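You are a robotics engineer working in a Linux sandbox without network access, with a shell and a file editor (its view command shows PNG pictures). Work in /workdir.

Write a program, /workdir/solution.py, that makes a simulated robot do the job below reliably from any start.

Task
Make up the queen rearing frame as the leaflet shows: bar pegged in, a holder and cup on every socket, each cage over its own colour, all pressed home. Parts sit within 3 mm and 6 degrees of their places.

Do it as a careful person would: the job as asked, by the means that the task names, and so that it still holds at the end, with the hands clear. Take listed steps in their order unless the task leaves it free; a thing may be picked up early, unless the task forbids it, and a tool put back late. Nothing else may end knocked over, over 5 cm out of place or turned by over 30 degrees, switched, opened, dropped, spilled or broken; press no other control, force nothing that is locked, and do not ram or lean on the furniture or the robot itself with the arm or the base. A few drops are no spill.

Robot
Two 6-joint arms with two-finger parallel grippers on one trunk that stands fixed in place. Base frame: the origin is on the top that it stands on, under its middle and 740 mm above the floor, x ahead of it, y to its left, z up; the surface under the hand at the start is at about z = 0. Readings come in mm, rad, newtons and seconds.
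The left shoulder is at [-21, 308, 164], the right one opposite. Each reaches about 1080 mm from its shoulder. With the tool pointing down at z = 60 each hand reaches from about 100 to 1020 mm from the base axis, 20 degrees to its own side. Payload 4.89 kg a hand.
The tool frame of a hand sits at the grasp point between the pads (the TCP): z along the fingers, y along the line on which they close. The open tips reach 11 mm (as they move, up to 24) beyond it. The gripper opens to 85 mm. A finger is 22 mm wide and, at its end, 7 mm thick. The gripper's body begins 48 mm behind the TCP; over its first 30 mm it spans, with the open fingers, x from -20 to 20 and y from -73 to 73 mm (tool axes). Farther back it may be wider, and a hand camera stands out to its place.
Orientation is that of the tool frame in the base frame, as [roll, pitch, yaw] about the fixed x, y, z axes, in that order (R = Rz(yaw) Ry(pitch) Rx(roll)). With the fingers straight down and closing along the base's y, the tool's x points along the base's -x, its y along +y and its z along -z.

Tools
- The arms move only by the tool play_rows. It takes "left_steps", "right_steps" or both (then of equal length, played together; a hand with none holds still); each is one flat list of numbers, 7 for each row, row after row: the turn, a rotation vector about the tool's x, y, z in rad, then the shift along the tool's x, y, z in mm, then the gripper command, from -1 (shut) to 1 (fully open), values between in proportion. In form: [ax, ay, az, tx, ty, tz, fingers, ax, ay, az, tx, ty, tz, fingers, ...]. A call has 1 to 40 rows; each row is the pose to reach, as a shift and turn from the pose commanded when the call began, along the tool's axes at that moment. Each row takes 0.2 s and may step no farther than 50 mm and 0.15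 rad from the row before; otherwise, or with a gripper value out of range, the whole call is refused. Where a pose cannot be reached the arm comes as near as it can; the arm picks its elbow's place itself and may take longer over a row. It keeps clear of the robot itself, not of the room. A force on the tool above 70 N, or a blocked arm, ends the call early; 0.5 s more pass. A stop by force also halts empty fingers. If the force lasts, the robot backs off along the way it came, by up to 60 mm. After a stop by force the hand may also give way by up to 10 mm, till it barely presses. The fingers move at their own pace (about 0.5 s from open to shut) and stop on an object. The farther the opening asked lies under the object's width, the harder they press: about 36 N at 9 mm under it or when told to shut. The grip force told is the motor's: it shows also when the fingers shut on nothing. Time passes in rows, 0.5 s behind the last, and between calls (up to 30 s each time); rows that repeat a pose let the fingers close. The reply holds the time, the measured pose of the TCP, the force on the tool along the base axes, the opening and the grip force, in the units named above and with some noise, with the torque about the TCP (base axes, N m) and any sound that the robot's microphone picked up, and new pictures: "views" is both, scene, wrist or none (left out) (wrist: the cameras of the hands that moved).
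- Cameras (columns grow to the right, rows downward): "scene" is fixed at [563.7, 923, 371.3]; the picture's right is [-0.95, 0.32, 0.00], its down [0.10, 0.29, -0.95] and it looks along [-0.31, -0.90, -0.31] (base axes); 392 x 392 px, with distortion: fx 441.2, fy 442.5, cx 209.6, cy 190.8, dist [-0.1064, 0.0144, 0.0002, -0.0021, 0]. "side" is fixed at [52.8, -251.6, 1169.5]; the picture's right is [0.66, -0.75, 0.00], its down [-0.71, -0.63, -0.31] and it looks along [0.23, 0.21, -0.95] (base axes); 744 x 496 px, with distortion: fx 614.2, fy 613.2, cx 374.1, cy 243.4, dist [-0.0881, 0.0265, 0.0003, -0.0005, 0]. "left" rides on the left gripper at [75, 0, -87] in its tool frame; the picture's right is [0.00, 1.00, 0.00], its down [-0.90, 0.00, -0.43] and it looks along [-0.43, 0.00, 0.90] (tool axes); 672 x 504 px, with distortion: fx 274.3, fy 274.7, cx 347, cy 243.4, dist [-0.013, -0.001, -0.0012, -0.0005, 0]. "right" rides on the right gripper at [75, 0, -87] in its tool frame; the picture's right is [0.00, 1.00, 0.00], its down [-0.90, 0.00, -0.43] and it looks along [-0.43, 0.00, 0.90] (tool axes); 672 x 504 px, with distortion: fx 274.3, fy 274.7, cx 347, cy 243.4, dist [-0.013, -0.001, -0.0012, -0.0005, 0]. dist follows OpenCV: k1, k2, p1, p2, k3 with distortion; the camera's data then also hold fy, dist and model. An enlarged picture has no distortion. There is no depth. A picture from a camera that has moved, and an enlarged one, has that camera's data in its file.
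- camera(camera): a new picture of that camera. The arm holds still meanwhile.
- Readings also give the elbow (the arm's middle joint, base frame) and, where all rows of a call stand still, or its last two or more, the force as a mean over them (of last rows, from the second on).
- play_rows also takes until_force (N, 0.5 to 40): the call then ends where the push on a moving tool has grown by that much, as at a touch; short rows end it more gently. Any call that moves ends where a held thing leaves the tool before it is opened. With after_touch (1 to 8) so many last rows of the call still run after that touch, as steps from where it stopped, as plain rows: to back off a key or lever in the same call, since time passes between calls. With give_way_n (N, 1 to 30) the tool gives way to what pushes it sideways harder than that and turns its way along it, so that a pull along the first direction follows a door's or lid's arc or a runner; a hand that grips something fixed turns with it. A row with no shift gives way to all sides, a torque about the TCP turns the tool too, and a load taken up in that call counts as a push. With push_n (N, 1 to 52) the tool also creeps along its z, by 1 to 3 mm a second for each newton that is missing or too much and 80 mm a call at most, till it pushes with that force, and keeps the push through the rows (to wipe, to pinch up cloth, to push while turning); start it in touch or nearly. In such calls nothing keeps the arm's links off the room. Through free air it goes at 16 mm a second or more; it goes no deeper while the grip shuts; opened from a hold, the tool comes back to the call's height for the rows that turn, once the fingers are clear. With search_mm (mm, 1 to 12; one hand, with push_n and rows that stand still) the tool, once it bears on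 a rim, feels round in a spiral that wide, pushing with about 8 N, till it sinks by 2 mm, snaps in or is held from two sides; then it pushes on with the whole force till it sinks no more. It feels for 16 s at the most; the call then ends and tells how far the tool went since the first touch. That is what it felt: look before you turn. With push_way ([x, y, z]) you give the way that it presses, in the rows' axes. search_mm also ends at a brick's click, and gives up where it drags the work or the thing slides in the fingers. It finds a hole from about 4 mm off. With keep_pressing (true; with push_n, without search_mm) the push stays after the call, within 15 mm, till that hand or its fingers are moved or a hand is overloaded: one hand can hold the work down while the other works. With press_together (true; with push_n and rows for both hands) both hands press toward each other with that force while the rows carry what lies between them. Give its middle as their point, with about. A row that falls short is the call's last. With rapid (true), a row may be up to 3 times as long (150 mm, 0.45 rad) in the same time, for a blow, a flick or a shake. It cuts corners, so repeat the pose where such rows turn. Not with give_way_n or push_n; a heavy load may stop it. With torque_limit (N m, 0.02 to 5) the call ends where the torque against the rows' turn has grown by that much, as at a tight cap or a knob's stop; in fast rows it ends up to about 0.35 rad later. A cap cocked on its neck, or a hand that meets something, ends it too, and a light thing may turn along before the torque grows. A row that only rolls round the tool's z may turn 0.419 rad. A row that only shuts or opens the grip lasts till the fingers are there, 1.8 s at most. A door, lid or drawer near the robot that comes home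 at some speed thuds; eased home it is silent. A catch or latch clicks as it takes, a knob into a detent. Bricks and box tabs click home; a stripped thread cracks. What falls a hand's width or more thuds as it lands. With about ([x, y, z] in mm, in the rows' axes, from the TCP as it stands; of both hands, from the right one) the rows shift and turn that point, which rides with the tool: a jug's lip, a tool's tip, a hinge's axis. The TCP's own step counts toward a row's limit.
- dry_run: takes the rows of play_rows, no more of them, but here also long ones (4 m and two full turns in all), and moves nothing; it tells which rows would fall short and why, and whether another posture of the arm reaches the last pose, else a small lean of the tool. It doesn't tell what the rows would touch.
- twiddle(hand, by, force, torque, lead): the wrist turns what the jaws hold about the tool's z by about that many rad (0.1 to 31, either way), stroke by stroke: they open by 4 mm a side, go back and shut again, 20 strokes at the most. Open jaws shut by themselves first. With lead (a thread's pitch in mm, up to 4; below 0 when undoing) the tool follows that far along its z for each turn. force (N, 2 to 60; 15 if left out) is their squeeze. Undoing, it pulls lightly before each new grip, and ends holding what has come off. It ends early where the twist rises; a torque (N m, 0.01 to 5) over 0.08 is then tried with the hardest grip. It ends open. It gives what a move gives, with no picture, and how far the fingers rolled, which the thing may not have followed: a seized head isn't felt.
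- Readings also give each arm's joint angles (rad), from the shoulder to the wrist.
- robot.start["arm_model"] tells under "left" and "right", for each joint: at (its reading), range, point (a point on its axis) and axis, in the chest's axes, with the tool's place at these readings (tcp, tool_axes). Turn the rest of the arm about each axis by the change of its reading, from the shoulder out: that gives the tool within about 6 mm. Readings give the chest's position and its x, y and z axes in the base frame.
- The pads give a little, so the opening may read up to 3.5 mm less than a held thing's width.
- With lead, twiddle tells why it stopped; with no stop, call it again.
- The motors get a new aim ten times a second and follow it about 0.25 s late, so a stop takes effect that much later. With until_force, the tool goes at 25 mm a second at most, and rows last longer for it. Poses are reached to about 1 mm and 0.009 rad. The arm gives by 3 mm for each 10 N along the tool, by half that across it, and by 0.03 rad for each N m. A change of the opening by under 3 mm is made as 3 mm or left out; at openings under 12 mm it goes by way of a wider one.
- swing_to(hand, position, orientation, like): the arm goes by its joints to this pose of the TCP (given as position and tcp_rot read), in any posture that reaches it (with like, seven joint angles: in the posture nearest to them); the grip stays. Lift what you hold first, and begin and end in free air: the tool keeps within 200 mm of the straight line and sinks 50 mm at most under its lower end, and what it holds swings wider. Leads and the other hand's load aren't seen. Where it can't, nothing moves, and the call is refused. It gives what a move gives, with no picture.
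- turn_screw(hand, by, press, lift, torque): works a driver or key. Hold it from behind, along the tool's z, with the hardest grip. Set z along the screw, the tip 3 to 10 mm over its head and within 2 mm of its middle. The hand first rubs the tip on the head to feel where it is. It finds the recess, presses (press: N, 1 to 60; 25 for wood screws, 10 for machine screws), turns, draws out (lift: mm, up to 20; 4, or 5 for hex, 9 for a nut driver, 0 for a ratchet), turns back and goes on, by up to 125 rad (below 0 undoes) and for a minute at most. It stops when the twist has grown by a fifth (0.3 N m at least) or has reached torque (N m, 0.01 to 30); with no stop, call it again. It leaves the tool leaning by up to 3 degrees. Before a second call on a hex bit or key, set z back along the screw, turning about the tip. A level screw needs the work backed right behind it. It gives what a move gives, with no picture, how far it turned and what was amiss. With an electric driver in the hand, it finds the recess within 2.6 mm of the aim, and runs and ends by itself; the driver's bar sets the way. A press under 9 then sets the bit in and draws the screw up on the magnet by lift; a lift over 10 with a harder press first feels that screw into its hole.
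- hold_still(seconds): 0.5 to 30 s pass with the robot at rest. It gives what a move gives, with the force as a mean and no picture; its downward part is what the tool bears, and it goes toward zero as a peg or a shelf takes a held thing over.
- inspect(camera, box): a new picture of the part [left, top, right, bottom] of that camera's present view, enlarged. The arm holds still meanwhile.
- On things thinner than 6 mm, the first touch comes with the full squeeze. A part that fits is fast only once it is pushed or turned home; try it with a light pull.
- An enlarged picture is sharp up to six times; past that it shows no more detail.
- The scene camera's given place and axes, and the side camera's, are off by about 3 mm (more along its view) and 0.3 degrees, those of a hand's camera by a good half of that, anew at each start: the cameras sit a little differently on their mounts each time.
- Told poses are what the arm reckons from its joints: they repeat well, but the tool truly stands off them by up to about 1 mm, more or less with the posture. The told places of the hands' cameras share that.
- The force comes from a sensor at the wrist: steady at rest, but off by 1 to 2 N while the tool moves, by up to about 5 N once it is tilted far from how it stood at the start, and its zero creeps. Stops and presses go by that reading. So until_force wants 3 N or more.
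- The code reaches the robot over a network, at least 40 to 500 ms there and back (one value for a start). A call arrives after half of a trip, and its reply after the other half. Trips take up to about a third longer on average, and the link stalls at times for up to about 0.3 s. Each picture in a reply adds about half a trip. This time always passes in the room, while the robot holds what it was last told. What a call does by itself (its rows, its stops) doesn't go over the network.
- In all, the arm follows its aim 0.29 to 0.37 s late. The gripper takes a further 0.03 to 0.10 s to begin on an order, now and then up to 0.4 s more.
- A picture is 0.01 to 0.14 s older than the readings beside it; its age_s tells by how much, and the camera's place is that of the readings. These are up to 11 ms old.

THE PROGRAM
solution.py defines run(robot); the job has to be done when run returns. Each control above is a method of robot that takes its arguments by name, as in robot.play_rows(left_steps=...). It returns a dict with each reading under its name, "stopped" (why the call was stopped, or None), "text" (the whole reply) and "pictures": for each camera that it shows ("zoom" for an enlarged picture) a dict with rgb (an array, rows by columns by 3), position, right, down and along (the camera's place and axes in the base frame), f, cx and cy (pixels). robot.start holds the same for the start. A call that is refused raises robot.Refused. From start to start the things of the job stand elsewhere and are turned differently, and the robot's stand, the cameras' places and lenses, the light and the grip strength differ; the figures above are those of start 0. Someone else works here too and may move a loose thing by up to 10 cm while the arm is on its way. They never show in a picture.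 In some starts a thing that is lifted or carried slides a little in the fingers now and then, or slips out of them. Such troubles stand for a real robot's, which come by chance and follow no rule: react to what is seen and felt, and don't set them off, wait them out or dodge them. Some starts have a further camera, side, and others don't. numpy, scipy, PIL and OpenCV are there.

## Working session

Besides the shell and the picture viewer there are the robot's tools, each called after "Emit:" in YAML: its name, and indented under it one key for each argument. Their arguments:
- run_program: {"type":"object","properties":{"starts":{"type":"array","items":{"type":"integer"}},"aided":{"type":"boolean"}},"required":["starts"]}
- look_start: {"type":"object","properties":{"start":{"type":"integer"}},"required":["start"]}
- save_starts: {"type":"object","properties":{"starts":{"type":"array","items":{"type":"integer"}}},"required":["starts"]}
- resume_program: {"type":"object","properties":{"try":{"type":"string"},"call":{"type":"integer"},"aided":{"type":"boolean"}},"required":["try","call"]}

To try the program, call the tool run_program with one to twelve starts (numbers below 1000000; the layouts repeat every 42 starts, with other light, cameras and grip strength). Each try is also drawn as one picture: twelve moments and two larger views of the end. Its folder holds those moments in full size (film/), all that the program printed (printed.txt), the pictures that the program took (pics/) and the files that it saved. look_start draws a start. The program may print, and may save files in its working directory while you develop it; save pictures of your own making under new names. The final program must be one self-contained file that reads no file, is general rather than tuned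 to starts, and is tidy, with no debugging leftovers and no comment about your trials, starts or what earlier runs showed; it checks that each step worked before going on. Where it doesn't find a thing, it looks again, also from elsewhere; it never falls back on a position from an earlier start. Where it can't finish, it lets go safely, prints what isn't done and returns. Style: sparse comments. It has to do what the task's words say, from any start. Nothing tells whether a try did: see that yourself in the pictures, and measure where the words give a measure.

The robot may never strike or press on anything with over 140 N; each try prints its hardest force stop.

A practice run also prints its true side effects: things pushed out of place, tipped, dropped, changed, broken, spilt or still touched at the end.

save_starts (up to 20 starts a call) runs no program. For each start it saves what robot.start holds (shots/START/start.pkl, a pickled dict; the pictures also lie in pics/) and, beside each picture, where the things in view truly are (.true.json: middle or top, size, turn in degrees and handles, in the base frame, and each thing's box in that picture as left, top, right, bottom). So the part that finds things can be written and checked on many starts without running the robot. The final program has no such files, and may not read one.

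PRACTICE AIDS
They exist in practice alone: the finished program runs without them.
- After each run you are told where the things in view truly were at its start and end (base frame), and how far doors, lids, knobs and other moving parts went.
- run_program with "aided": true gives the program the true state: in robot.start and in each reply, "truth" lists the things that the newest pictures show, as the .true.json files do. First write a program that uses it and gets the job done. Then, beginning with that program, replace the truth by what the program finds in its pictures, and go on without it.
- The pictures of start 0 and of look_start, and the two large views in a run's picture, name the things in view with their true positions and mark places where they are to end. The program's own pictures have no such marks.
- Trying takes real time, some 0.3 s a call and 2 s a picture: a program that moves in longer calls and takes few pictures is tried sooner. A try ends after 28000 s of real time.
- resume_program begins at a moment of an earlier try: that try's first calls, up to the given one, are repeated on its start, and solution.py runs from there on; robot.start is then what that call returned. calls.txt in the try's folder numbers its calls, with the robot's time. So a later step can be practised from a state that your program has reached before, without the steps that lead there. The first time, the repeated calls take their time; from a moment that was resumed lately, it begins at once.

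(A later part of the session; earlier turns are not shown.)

View /workdir/tmp/m1.png

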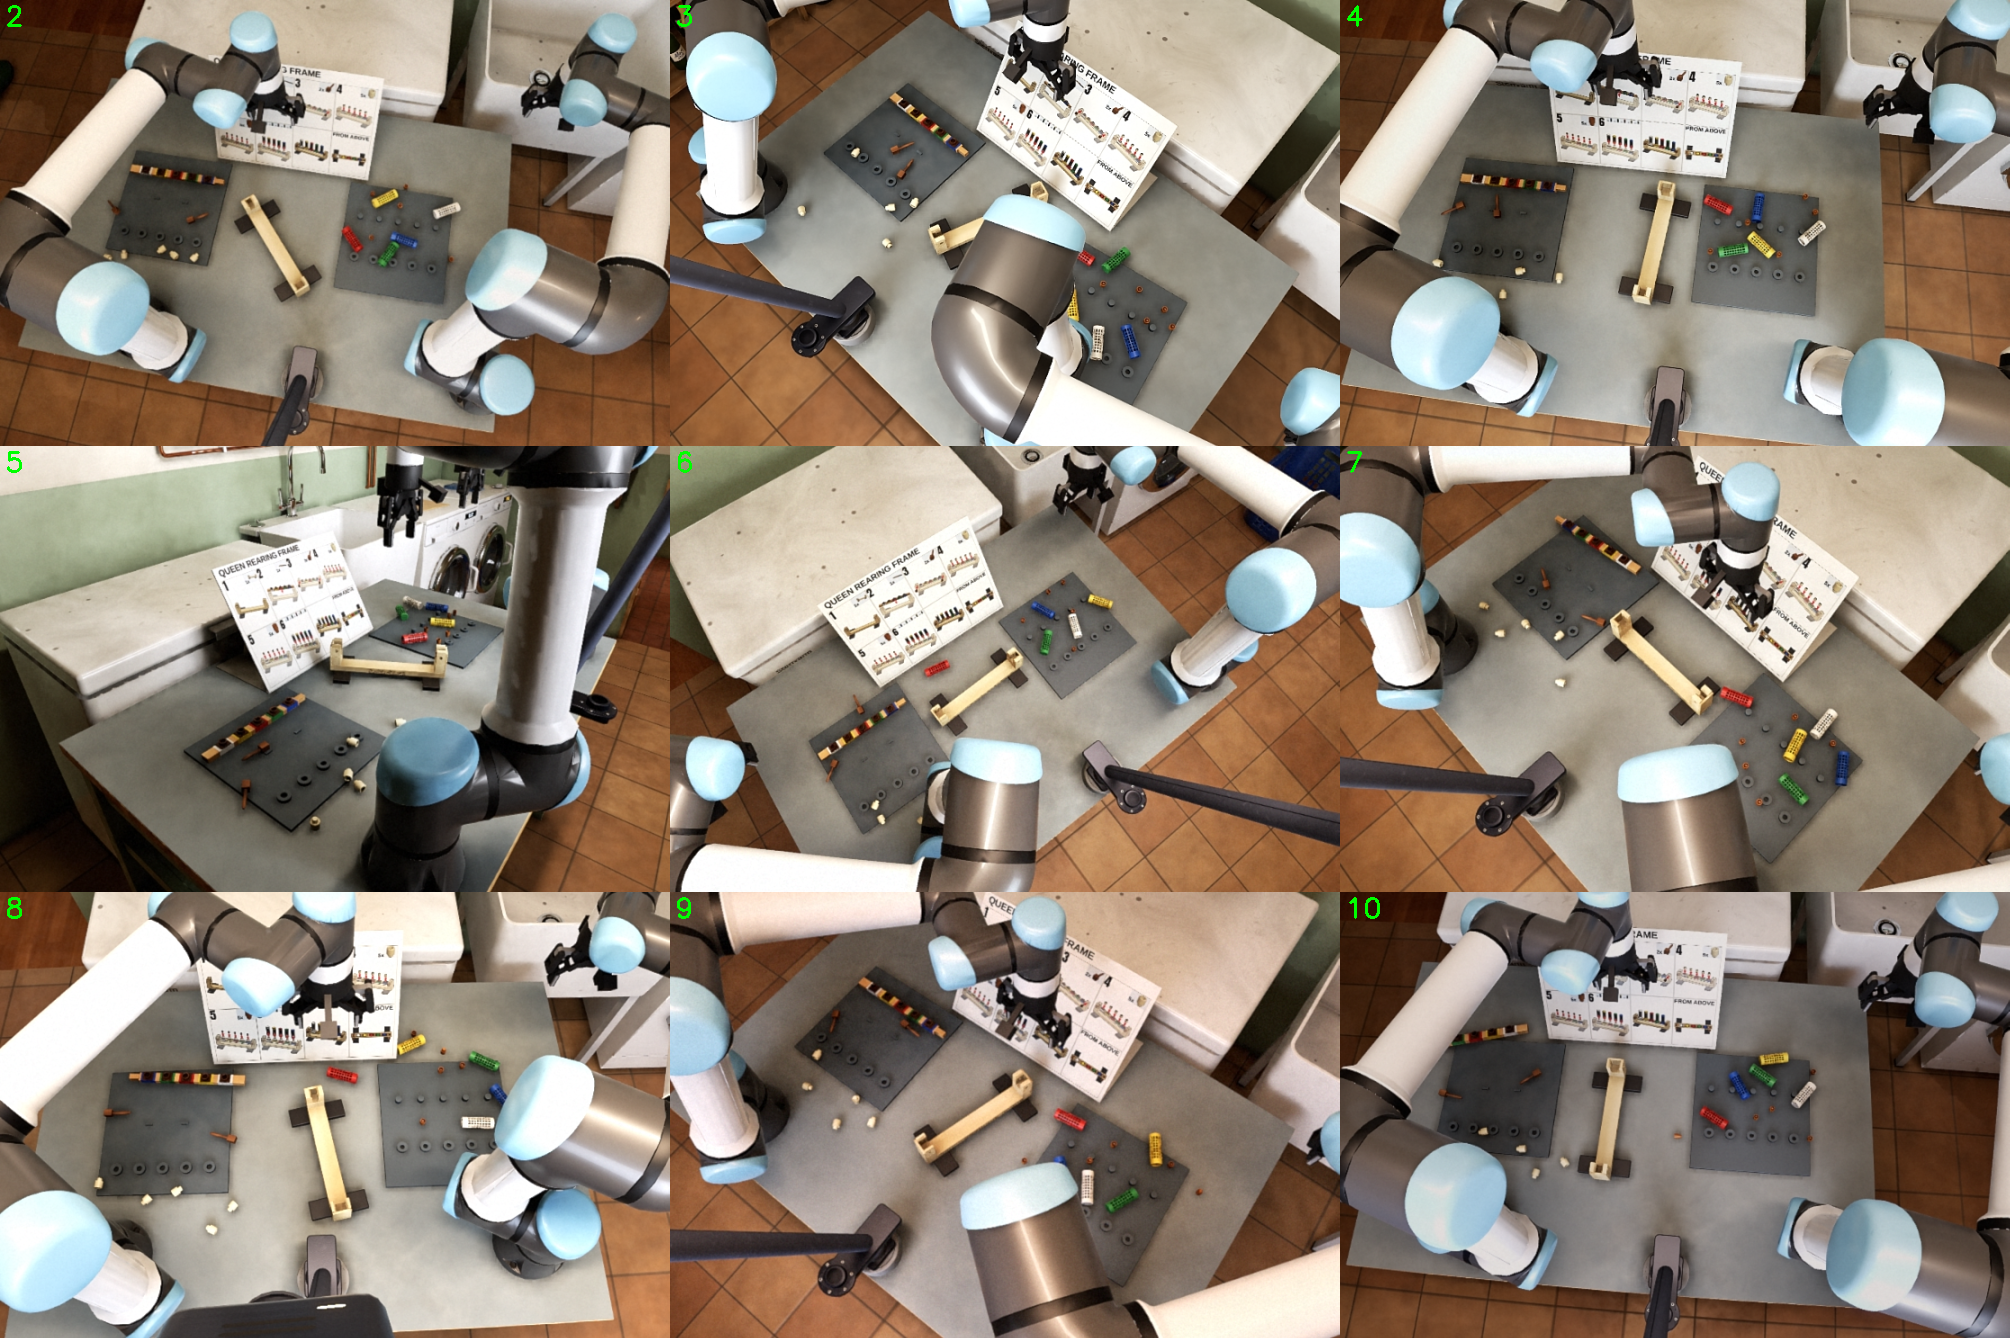

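View /workdir/tmp/m3.png

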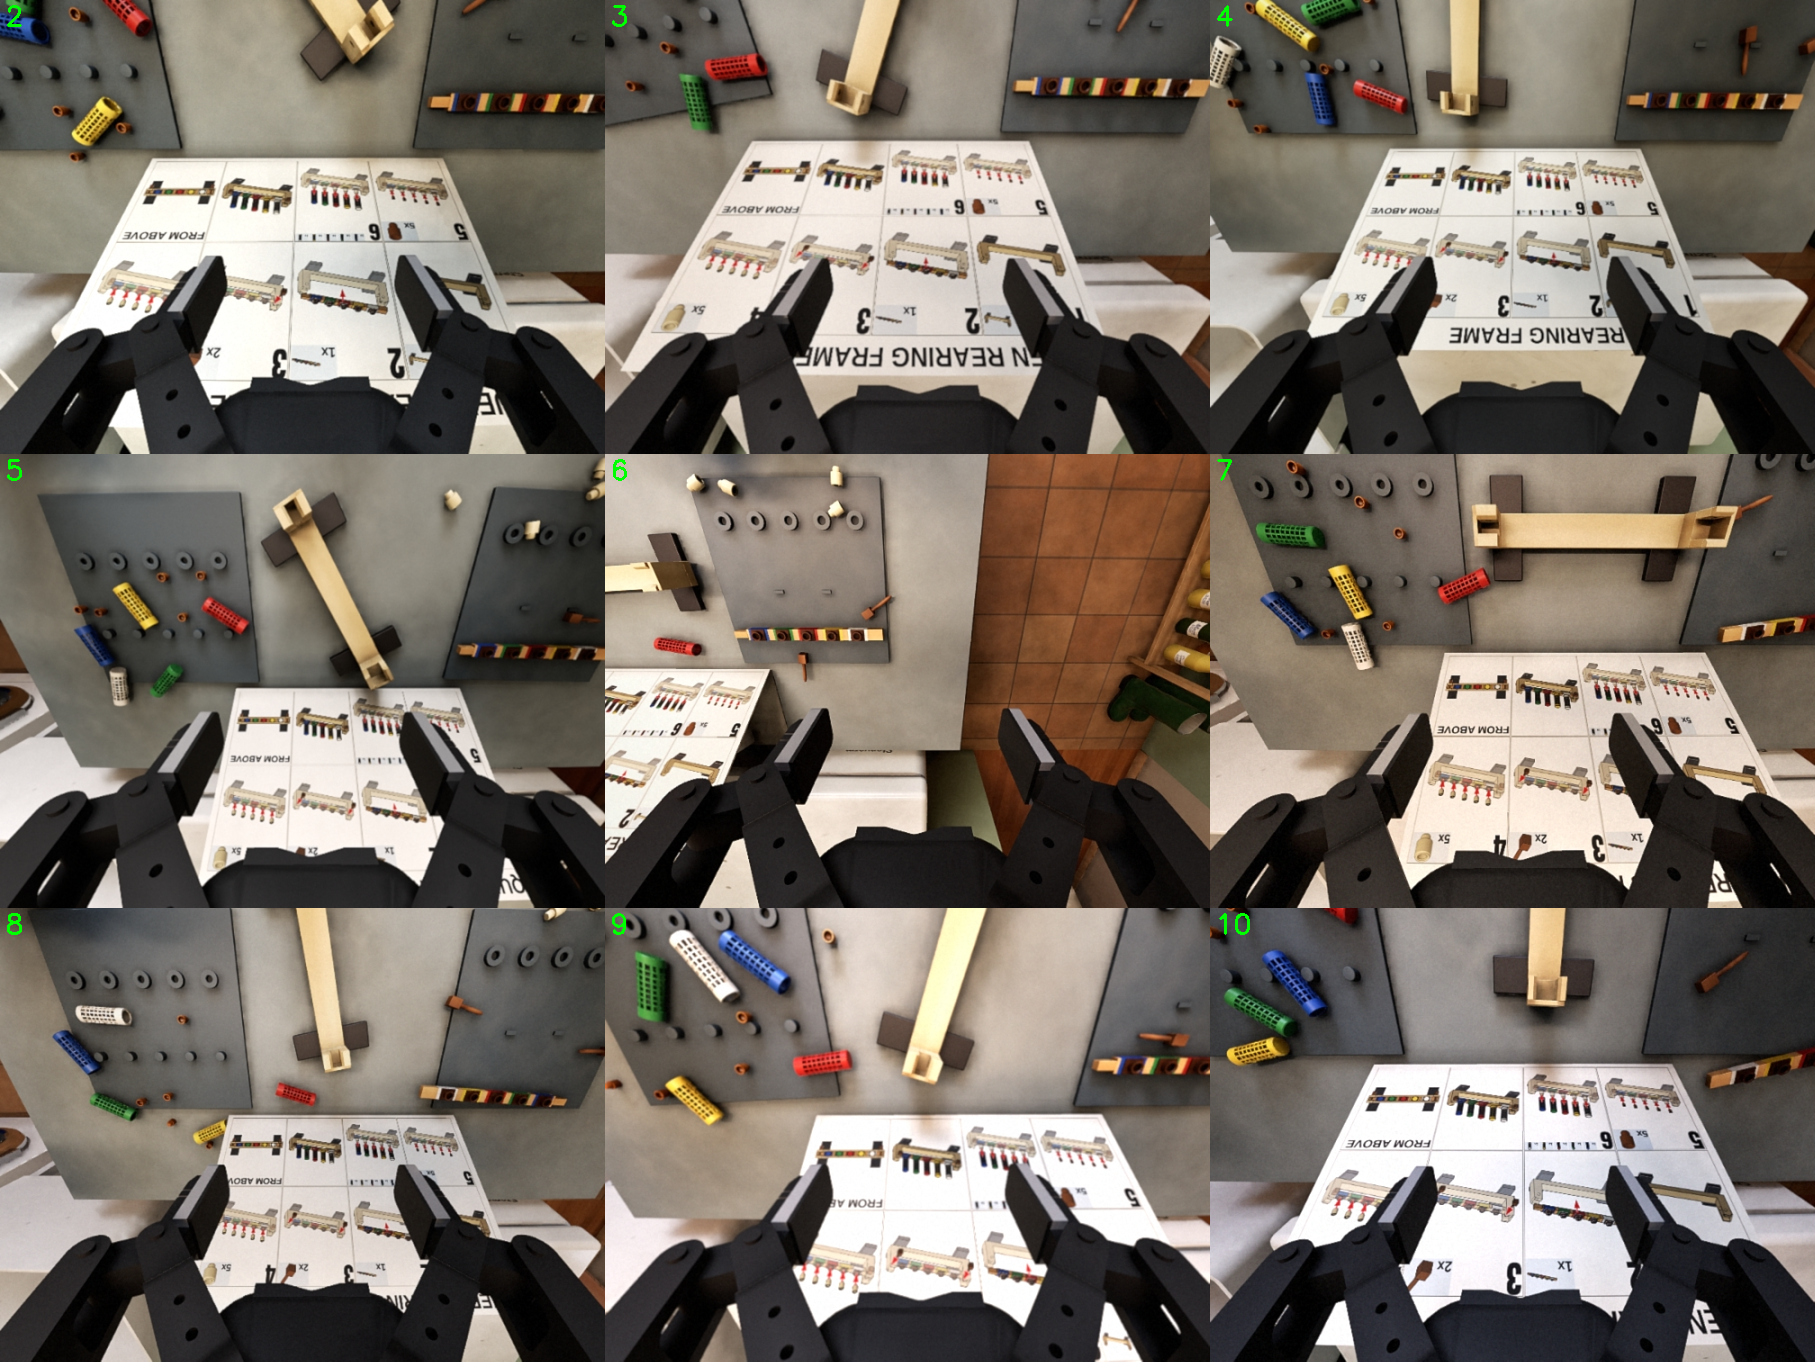

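```bash
cd /workdir; mkdir -p dev; cat > dev/base0.py <<'E'
import numpy as np, cv2, pickle
from scipy.spatial.transform import Rotation as Rot
def A(*a): return np.array(a,float)
def unit(v): v=np.asarray(v,float); return v/np.linalg.norm(v)
def rz(a): return Rot.from_rotvec([0,0,a]).as_matrix()
def rv(v): return Rot.from_rotvec(v).as_matrix()
DOWN=np.diag([-1.,1,-1])
CAM_P=A(75,0,-87); CAM_Z=unit([-0.4313,0,0.9022])
class Arm:
    def __init__(s,robot,name):
        s.robot=robot; s.n=name; s.g=1.0; s.upd(robot.start); s.p=s.mp.copy(); s.R=s.mR.copy()
    def upd(s,r):
        s.r=r
        s.mp=A(*r[s.n+'_position']); s.mR=Rot.from_euler('xyz',r[s.n+'_tcp_rot']).as_matrix()
        s.f=A(*r[s.n+'_force']); s.w=r[s.n+'_width']
    def go(s,p=None,R=None,g=None,step=45,astep=0.14,hold=0,**kw):
        p=s.p if p is None else A(*p); R=s.R if R is None else R; g=s.g if g is None else g
        while True:
            d=s.R.T@(p-s.p); w=Rot.from_matrix(s.R.T@R).as_rotvec()
            n=max(1,int(np.ceil(max(np.linalg.norm(d)/step,np.linalg.norm(w)/astep))))
            m=min(n,40-hold)
            rows=[[*(w*i/n),*(d*i/n),g] for i in range(1,m+1)]
            rows+=rows[-1:]*hold
            r=s.robot.play_rows(**{s.n+'_steps':[float(x) for row in rows for x in row]},**kw)
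            s.upd(r); s.g=g
            s.p=s.p+s.R@(d*m/n); s.R=s.R@rv(w*m/n)
            if r['stopped']:
                print('STOP',r['stopped']); s.p=s.mp.copy(); s.R=s.mR.copy(); return r
            if m==n: return r
    def lookpose(s,target,dist,R):
        return A(*target)-dist*(R@CAM_Z)-R@CAM_P
def proj(pic,P):
    d=A(*P)-pic['position']; z=d@pic['along']
    return pic['cx']+pic['f']*(d@pic['right'])/z, pic['cy']+pic['f']*(d@pic['down'])/z
cnt=[0]
def save(pic,name):
    cv2.imwrite(name+'.png',pic['rgb'][:,:,::-1]); pickle.dump(pic,open(name+'.pkl','wb'))
E
cat > dev/e1.py <<'E'
def run(robot):
    L=Arm(robot,'left'); Rr=Arm(robot,'right')
    R=rv([0,-0.35,0])@DOWN
    r=L.go([480,35,330],R,views='wrist'); print(r['text']); print(L.p-L.mp)
    save(r['pictures']['left'],'leaf')
    for i,box in enumerate([[200,100,340,205],[330,100,470,205],[200,190,340,295],[330,190,470,295]]):
        r=robot.inspect(camera='left',box=box)
        print({k:(v if k!='rgb' else v.shape) for k,v in r['pictures']['zoom'].items()})
        save(r['pictures']['zoom'],'leafz%d'%i)
    print(r['text'])
E
cat dev/base0.py dev/e1.py > solution.py
```

```text
(no output)
```

Emit:
run_program:
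  starts: [0]
  aided: true

```text
start 0: the program ran to its end; ended at 3 s after 5 calls; force stops 0; side effects: none; picture: runs/005_start0/film.png
truly, at the start (base frame, mm): rearing frame middle [426.0, 26.0, 41.0], turned -93.0 degrees; cell bar middle [465.0, 335.0, 19.0], turned -90.0 degrees; locking peg middle [359.0, 218.0, 15.0], turned -66.0 degrees; locking peg middle [363.0, 399.0, 15.0], turned 93.0 degrees; cell cup middle [363.0, -285.0, 17.0], turned 75.0 degrees; cell cup middle [495.0, -372.0, 17.0], turned -14.0 degrees; cell cup middle [418.0, -333.0, 17.0], turned 64.0 degrees; cell cup middle [397.0, -287.0, 17.0], turned 36.0 degrees; cell cup middle [339.0, -169.0, 17.0], turned -104.0 degrees; cup holder middle [298.0, 412.0, 16.0], turned 66.0 degrees; queen cage middle [498.0, -259.0, 20.0], turned -166.0 degrees; cup holder middle [178.0, 407.0, 8.0], turned -113.0 degrees; queen cage middle [222.0, -428.0, 11.0], turned -124.0 degrees; cup holder middle [293.0, 257.0, 16.0], turned 12.0 degrees; queen cage middle [501.0, -167.0, 20.0], turned -99.0 degrees; cup holder middle [219.0, 232.0, 8.0], turned -172.0 degrees
truly, at the end (base frame, mm): rearing frame middle [426.0, 26.0, 41.0], turned -93.0 degrees; cell bar middle [465.0, 335.0, 19.0], turned -90.0 degrees; locking peg middle [359.0, 218.0, 15.0], turned -66.0 degrees; locking peg middle [363.0, 399.0, 15.0], turned 93.0 degrees; cell cup middle [363.0, -285.0, 17.0], turned 75.0 degrees; cell cup middle [495.0, -372.0, 17.0], turned -14.0 degrees; cell cup middle [418.0, -333.0, 17.0], turned 64.0 degrees; cell cup middle [397.0, -287.0, 17.0], turned 36.0 degrees; cell cup middle [339.0, -169.0, 17.0], turned -104.0 degrees; cup holder middle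 [298.0, 412.0, 16.0], turned 66.0 degrees; queen cage middle [498.0, -259.0, 20.0], turned -166.0 degrees; cup holder middle [178.0, 407.0, 8.0], turned -113.0 degrees; queen cage middle [222.0, -428.0, 11.0], turned -124.0 degrees; cup holder middle [293.0, 257.0, 16.0], turned 12.0 degrees; queen cage middle [501.0, -167.0, 20.0], turned -99.0 degrees; cup holder middle [219.0, 232.0, 8.0], turned -172.0 degrees
clock: 1.4
left_position: [480.0, 35.5, 330.1]
left_tcp_rot: [-3.142, 0.347, -3.139]
left_force: [0.5, 0.3, 0.3]
left_ft_torque: [-0.07, 0.05, -0.02]
left_width: 85.0
left_grip_force: 0.1
left_joint angles: [0.586, 0.026, 0.0, 1.7, 2.018, 1.761, 0.562]
left_elbow: [65.0, 408.0, 588.9]
right_position: [521.5, -542.7, 272.2]
right_tcp_rot: [3.14, 0.003, 3.14]
right_force: [-0.2, -0.1, 0.2]
right_ft_torque: [0.01, -0.04, 0.0]
right_width: 85.0
right_grip_force: 0.0
right_joint angles: [-0.546, -0.065, 0.0, 1.826, 1.763, 1.567, -0.545]
right_elbow: [40.2, -400.0, 588.0]
left joints allow a turn about the tool's z of: [3.491, -2.443]
chest position: [-0.2, -0.1, 164.1]
chest axes: [[1.0, 0.0001, 0.0], [-0.0001, 1.0, 0.0], [0.0, 0.0, 1.0]]
[ 0.  -0.5 -0.1]
{'position': array([380.2,  35.1, 387.5]), 'right': array([-0.0016,  1.    ,  0.0017]), 'down': array([ 6.986e-01, -1.000e-04,  7.155e-01]), 'along': array([ 0.7155,  0.0023, -0.6986]), 'f': 1308.7, 'cx': 705.0, 'cy': 687.4, 'age_s': 0.024, 'rgb': (506, 672, 3)}
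{'position': array([380.3,  35.1, 387.5]), 'right': array([-0.0018,  1.    ,  0.0019]), 'down': array([ 6.989e-01, -2.000e-04,  7.153e-01]), 'along': array([ 0.7153,  0.0026, -0.6989]), 'f': 1309.5, 'cx': 81.1, 'cy': 687.7, 'age_s': 0.037, 'rgb': (506, 672, 3)}
{'position': array([380.3,  35.1, 387.4]), 'right': array([-0.0017,  1.    ,  0.0019]), 'down': array([ 6.990e-01, -2.000e-04,  7.151e-01]), 'along': array([ 0.7151,  0.0026, -0.699 ]), 'f': 1311.1, 'cx': 705.5, 'cy': 256.2, 'age_s': 0.017, 'rgb': (506, 672, 3)}
{'position': array([380.3,  35.1, 387.4]), 'right': array([-0.0017,  1.    ,  0.0019]), 'down': array([ 6.990e-01, -2.000e-04,  7.151e-01]), 'along': array([ 0.7151,  0.0026, -0.699 ]), 'f': 1311.1, 'cx': 81.2, 'cy': 256.6, 'age_s': 0.033, 'rgb': (506, 672, 3)}
4.78 times; it has an f, cx and cy of its own
```

```bash
cd /workdir; ls -R runs/005_start0 | head -50; cat runs/005_start0/calls.txt | cut -c1-200
```

```text
runs/005_start0:
calls.txt
film
film.png
leaf.pkl
leaf.png
leafz0.pkl
leafz0.png
leafz1.pkl
leafz1.png
leafz2.pkl
leafz2.png
leafz3.pkl
leafz3.png
pics
printed.txt
solution.py

runs/005_start0/film:
00_0s.png
01_0s.png
02_0s.png
03_0s.png
04_0s.png
05_0s.png
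06_3s.png
07_3s.png
08_3s.png
09_3s.png
10_3s.png
11_3s.png

runs/005_start0/pics:
000_left.json
000_left.png
000_right.json
000_right.png
000_scene.json
000_scene.png
000_side.json
000_side.png
001_left.json
001_left.png
002_zoom.json
002_zoom.png
003_zoom.json
003_zoom.png
004_zoom.json
004_zoom.png
005_zoom.json
1 1.4 s play_rows
2 1.8 s inspect
3 2.2 s inspect
4 2.5 s inspect
5 2.9 s inspect
```

View /workdir/runs/005_start0/film.png

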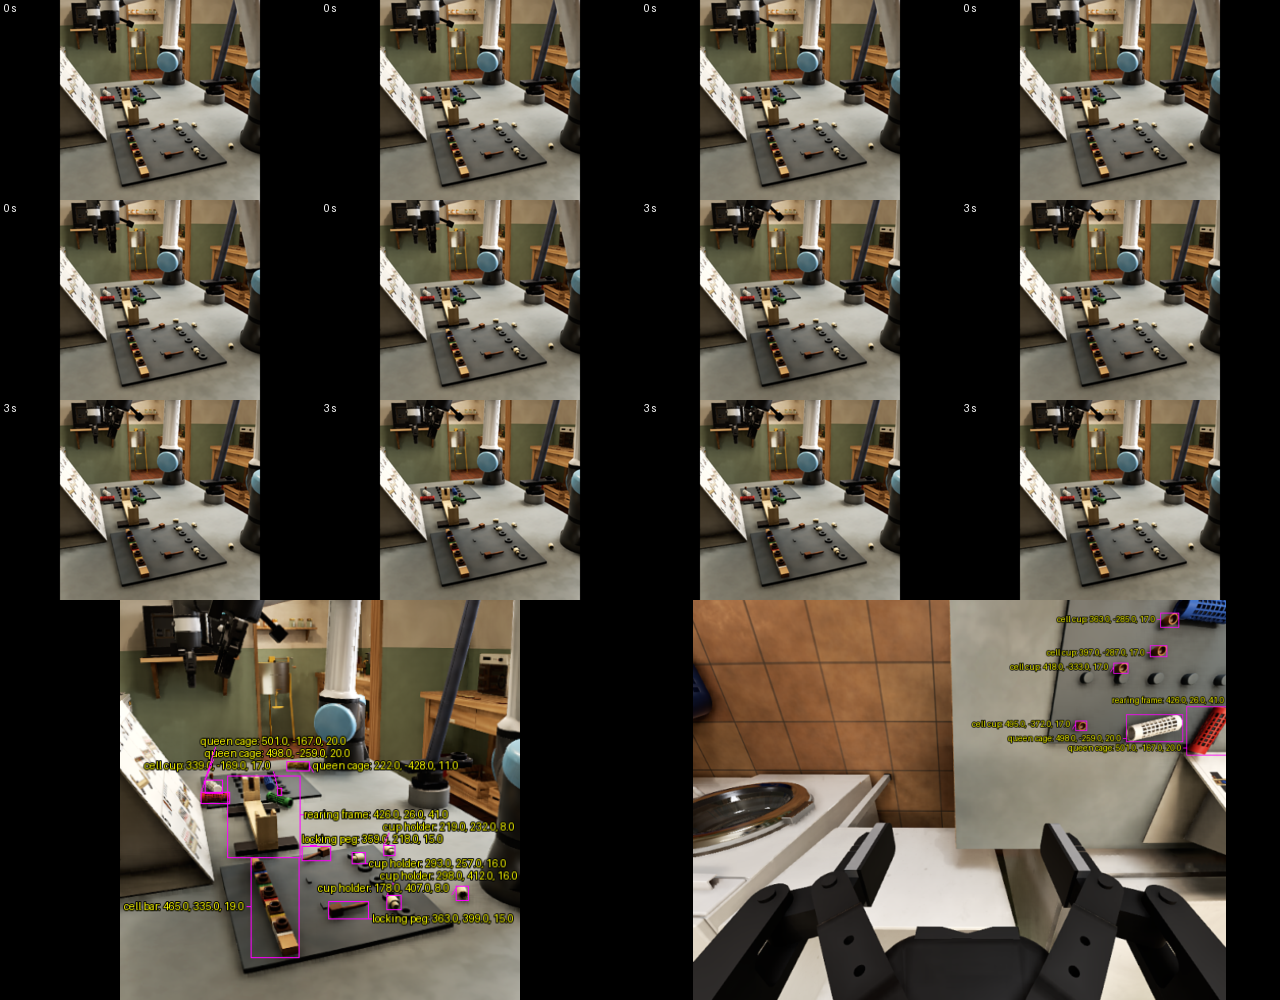

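```bash
cd /workdir; python3 -c "
import cv2,numpy as np
d='runs/005_start0/'
z=[cv2.imread(d+'leafz%d.png'%i) for i in range(4)]
m=np.vstack([np.hstack(z[:2]),np.hstack(z[2:])])[::-1,::-1]
cv2.imwrite('tmp/a.png',m)
cv2.imwrite('tmp/b.png',cv2.imread(d+'leaf.png')[::-1,::-1])
"
```

```text
(no output)
```

View /workdir/tmp/a.png

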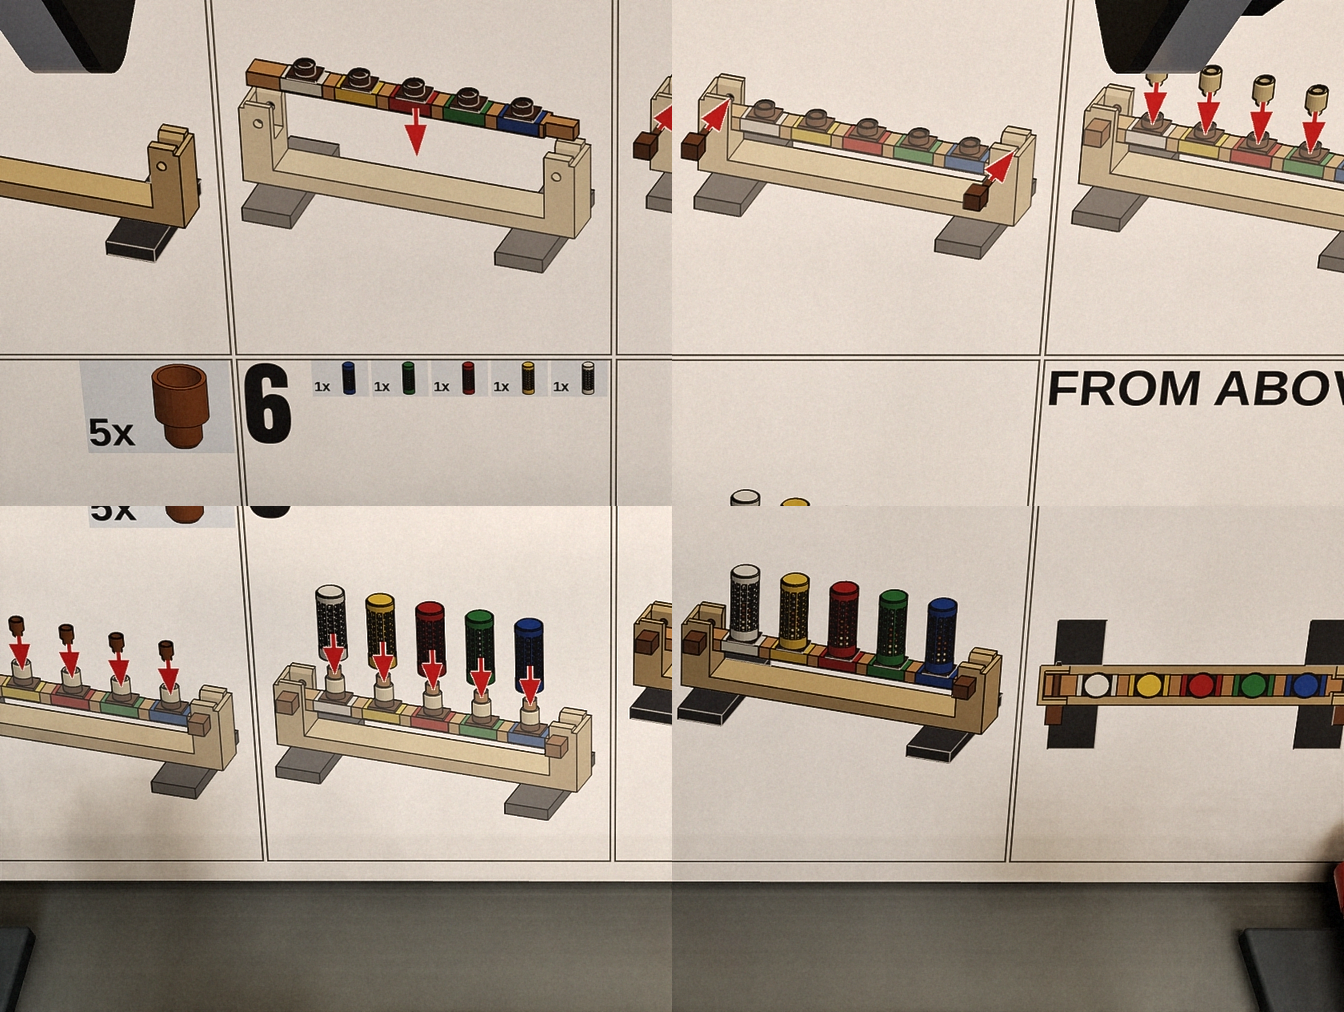

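View /workdir/tmp/b.png

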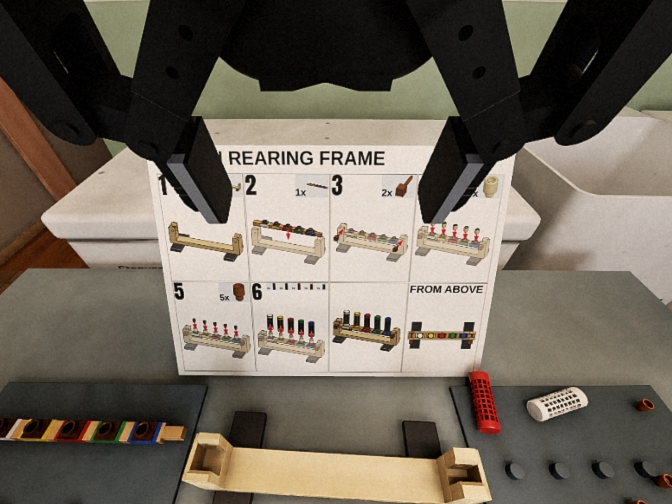

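```bash
cd /workdir; cat >> dev/base0.py <<'E'
def shot(robot,arm,P,size,name):
    r=robot.camera(camera=arm.n); pic=r['pictures'][arm.n]
    u,v=proj(pic,P); z=(A(*P)-pic['position'])@pic['along']
    h=max(56,size/2*pic['f']/z)
    r=robot.inspect(camera=arm.n,box=[u-h,v-h*.75,u+h,v+h*.75]); save(r['pictures']['zoom'],name)
    return r
def zoom(robot,arm,P,size,name):
    pic=dict(robot.start['pictures'][arm.n]); R=arm.mR
    pic.update(position=arm.mp+R@CAM_P,right=R@A(0,1,0),along=R@CAM_Z,down=R@np.cross(CAM_Z,A(0,1,0)))
    u,v=proj(pic,P); z=(A(*P)-pic['position'])@pic['along']
    h=max(56,size/2*pic['f']/z)
    r=robot.inspect(camera=arm.n,box=[u-h,v-h*.75,u+h,v+h*.75]); save(r['pictures']['zoom'],name)
    return r
def view(robot,arm,P,az,tilt,dist,size,name,off=0.25):
    # ray to the target heads toward azimuth az, tilted from the vertical by tilt; it lies off rad above the picture's middle
    R=rz(az)@rv([0,-(tilt+off-0.446),0])@DOWN
    ray=rz(az)@A(np.sin(tilt),0,-np.cos(tilt))
    p=A(*P)-dist*ray-R@CAM_P
    print(name,p.round())
    arm.go([*arm.p[:2],max(arm.p[2],170)])
    arm.go([*p[:2],max(p[2],170)],R)
    arm.go(p,hold=2)
    return zoom(robot,arm,P,size,name)
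E
cat > dev/e1.py <<'E'
def run(robot):
    L=Arm(robot,'left'); Rr=Arm(robot,'right')
    u=A(np.cos(np.radians(-93)),np.sin(np.radians(-93)),0); c=A(426,26,0)
    for nm,e in (('n',1),('w',-1)):
        P=c+e*122*u+A(0,0,65)
        view(robot,L,P,0,0,170,80,'f%s_top'%nm)
        view(robot,L,P,0,0.8,170,100,'f%s_side'%nm)
        view(robot,L,P,-e*1.3,0.7,170,100,'f%s_in'%nm)
    for nm,y in (('n',225),('w',445)):
        P=A(465,y,19)
        view(robot,L,P,0,0,160,80,'b%s_top'%nm)
        view(robot,L,P,0,0.8,170,80,'b%s_side'%nm)
    view(robot,L,[363,399,15],0,0,150,70,'peg_top')
    view(robot,L,[363,399,15],1.4,0.8,160,70,'peg_side')
    view(robot,L,[298,412,16],0,0,150,50,'h_top')
    view(robot,L,[298,412,16],1.0,0.8,160,50,'h_side')
    view(robot,L,[298,412,16],-1.0,0.8,160,50,'h_side2')
    view(robot,L,[390,330,10],0,0.4,200,150,'pegholes')
    L.go([400,350,300],DOWN)
    R=Rr
    view(robot,R,[397,-287,17],0,0,150,50,'c_top')
    view(robot,R,[397,-287,17],0,0.8,160,50,'c_side')
    view(robot,R,[498,-259,20],0,0,150,90,'g_top')
    view(robot,R,[498,-259,20],0.5,0.8,160,90,'g_side')
    view(robot,R,[498,-259,20],-1.0,0.8,160,90,'g_side2')
    view(robot,R,[400,-260,10],0,0.2,300,350,'matR')
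E
cat dev/base0.py dev/e1.py > solution.py
cat > dev/mont.py <<'E'
import sys,cv2,numpy as np,os
out=sys.argv[1]; cols=int(sys.argv[2]); w=int(sys.argv[3]); ims=[]
for f in sys.argv[4:]:
    im=cv2.imread(f)
    if im is None: continue
    h=w*3//4
    s=min(w/im.shape[1],h/im.shape[0]); im=cv2.resize(im,None,fx=s,fy=s,interpolation=cv2.INTER_AREA)
    t=np.zeros((h,w,3),np.uint8); t[:min(h,im.shape[0]),:min(w,im.shape[1])]=im[:h,:w]
    cv2.putText(t,os.path.basename(f)[:-4],(4,16),0,0.55,(0,255,0),1); ims.append(t)
while len(ims)%cols: ims.append(ims[0]*0)
cv2.imwrite(out,np.vstack([np.hstack(ims[i:i+cols]) for i in range(0,len(ims),cols)]))
E
```

```text
(no output)
```

Emit:
run_program:
  starts: [0]

```text
start 0: the program crashed; ended at 90 s after 64 calls; force stops 0; side effects: none; picture: runs/006_start0/film.png
truly, at the start (base frame, mm): rearing frame middle [426.0, 26.0, 41.0], turned -93.0 degrees; cell bar middle [465.0, 335.0, 19.0], turned -90.0 degrees; locking peg middle [359.0, 218.0, 15.0], turned -66.0 degrees; locking peg middle [363.0, 399.0, 15.0], turned 93.0 degrees; cell cup middle [363.0, -285.0, 17.0], turned 75.0 degrees; cell cup middle [495.0, -372.0, 17.0], turned -14.0 degrees; cell cup middle [418.0, -333.0, 17.0], turned 64.0 degrees; cell cup middle [397.0, -287.0, 17.0], turned 36.0 degrees; cell cup middle [339.0, -169.0, 17.0], turned -104.0 degrees; cup holder middle [298.0, 412.0, 16.0], turned 66.0 degrees; queen cage middle [498.0, -259.0, 20.0], turned -166.0 degrees; cup holder middle [178.0, 407.0, 8.0], turned -113.0 degrees; queen cage middle [222.0, -428.0, 11.0], turned -124.0 degrees; cup holder middle [293.0, 257.0, 16.0], turned 12.0 degrees; queen cage middle [501.0, -167.0, 20.0], turned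 -99.0 degrees; cup holder middle [219.0, 232.0, 8.0], turned -172.0 degrees
truly, at the end (base frame, mm): rearing frame middle [426.0, 26.0, 41.0], turned -93.0 degrees; cell bar middle [465.0, 335.0, 19.0], turned -90.0 degrees; locking peg middle [359.0, 218.0, 15.0], turned -66.0 degrees; locking peg middle [396.0, 454.0, 15.0], turned 69.0 degrees; cell cup middle [363.0, -285.0, 17.0], turned 75.0 degrees; cell cup middle [495.0, -372.0, 17.0], turned -14.0 degrees; cell cup middle [418.0, -333.0, 17.0], turned 64.0 degrees; cell cup middle [397.0, -287.0, 17.0], turned 36.0 degrees; cell cup middle [339.0, -169.0, 17.0], turned -104.0 degrees; cup holder middle [300.0, 412.0, 16.0], turned -7.0 degrees; queen cage middle [498.0, -259.0, 20.0], turned -166.0 degrees; cup holder middle [178.0, 407.0, 8.0], turned -113.0 degrees; queen cage middle [222.0, -428.0, 11.0], turned -124.0 degrees; cup holder middle [293.0, 259.0, 16.0], turned 100.0 degrees; queen cage middle [501.0, -167.0, 20.0], turned -99.0 degrees; cup holder middle [219.0, 232.0, 8.0], turned -172.0 degrees
fn_top [476. -96. 135.]
fn_side [409. -96. 154.]
fn_in [419. -94. 155.]
fw_top [489. 148. 135.]
fw_side [422. 148. 154.]
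fw_in [432. 146. 155.]
bn_top [522. 225.  79.]
bn_side [454. 225. 108.]
bw_top [522. 445.  79.]
bw_side [454. 445. 108.]
peg_top [420. 399.  65.]
peg_side [362. 395.  97.]
h_top [355. 412.  66.]
h_side [296. 409.  98.]
h_side2 [296. 415.  98.]
pegholes [403. 330. 124.]
Traceback (most recent call last):
  File "solution.py", line 78, in run
    view(robot,L,[390,330,10],0,0.4,200,150,'pegholes')
    ~~~~^^^^^^^^^^^^^^^^^^^^^^^^^^^^^^^^^^^^^^^^^^^^^^^
  File "solution.py", line 60, in view
    return zoom(robot,arm,P,size,name)
  File "solution.py", line 49, in zoom
    r=robot.inspect(camera=arm.n,box=[u-h,v-h*.75,u+h,v+h*.75]); save(r['pictures']['zoom'],name)
Refused: -245.91068282745664 is not a number from 0 to 504
```

```bash
cd /workdir; d=runs/006_start0; python3 dev/mont.py tmp/a.png 3 660 $d/f[nw]_{top,side,in}.png; python3 dev/mont.py tmp/b.png 3 660 $d/b[nw]_{top,side}.png $d/peg*.png $d/h_*.png; tail -8 $d/calls.txt
```

```text
56 79.6 s inspect
57 81.0 s play_rows
58 82.9 s play_rows
59 84.0 s play_rows
60 84.2 s inspect
61 85.6 s play_rows
62 88.1 s play_rows
63 89.7 s play_rows
```

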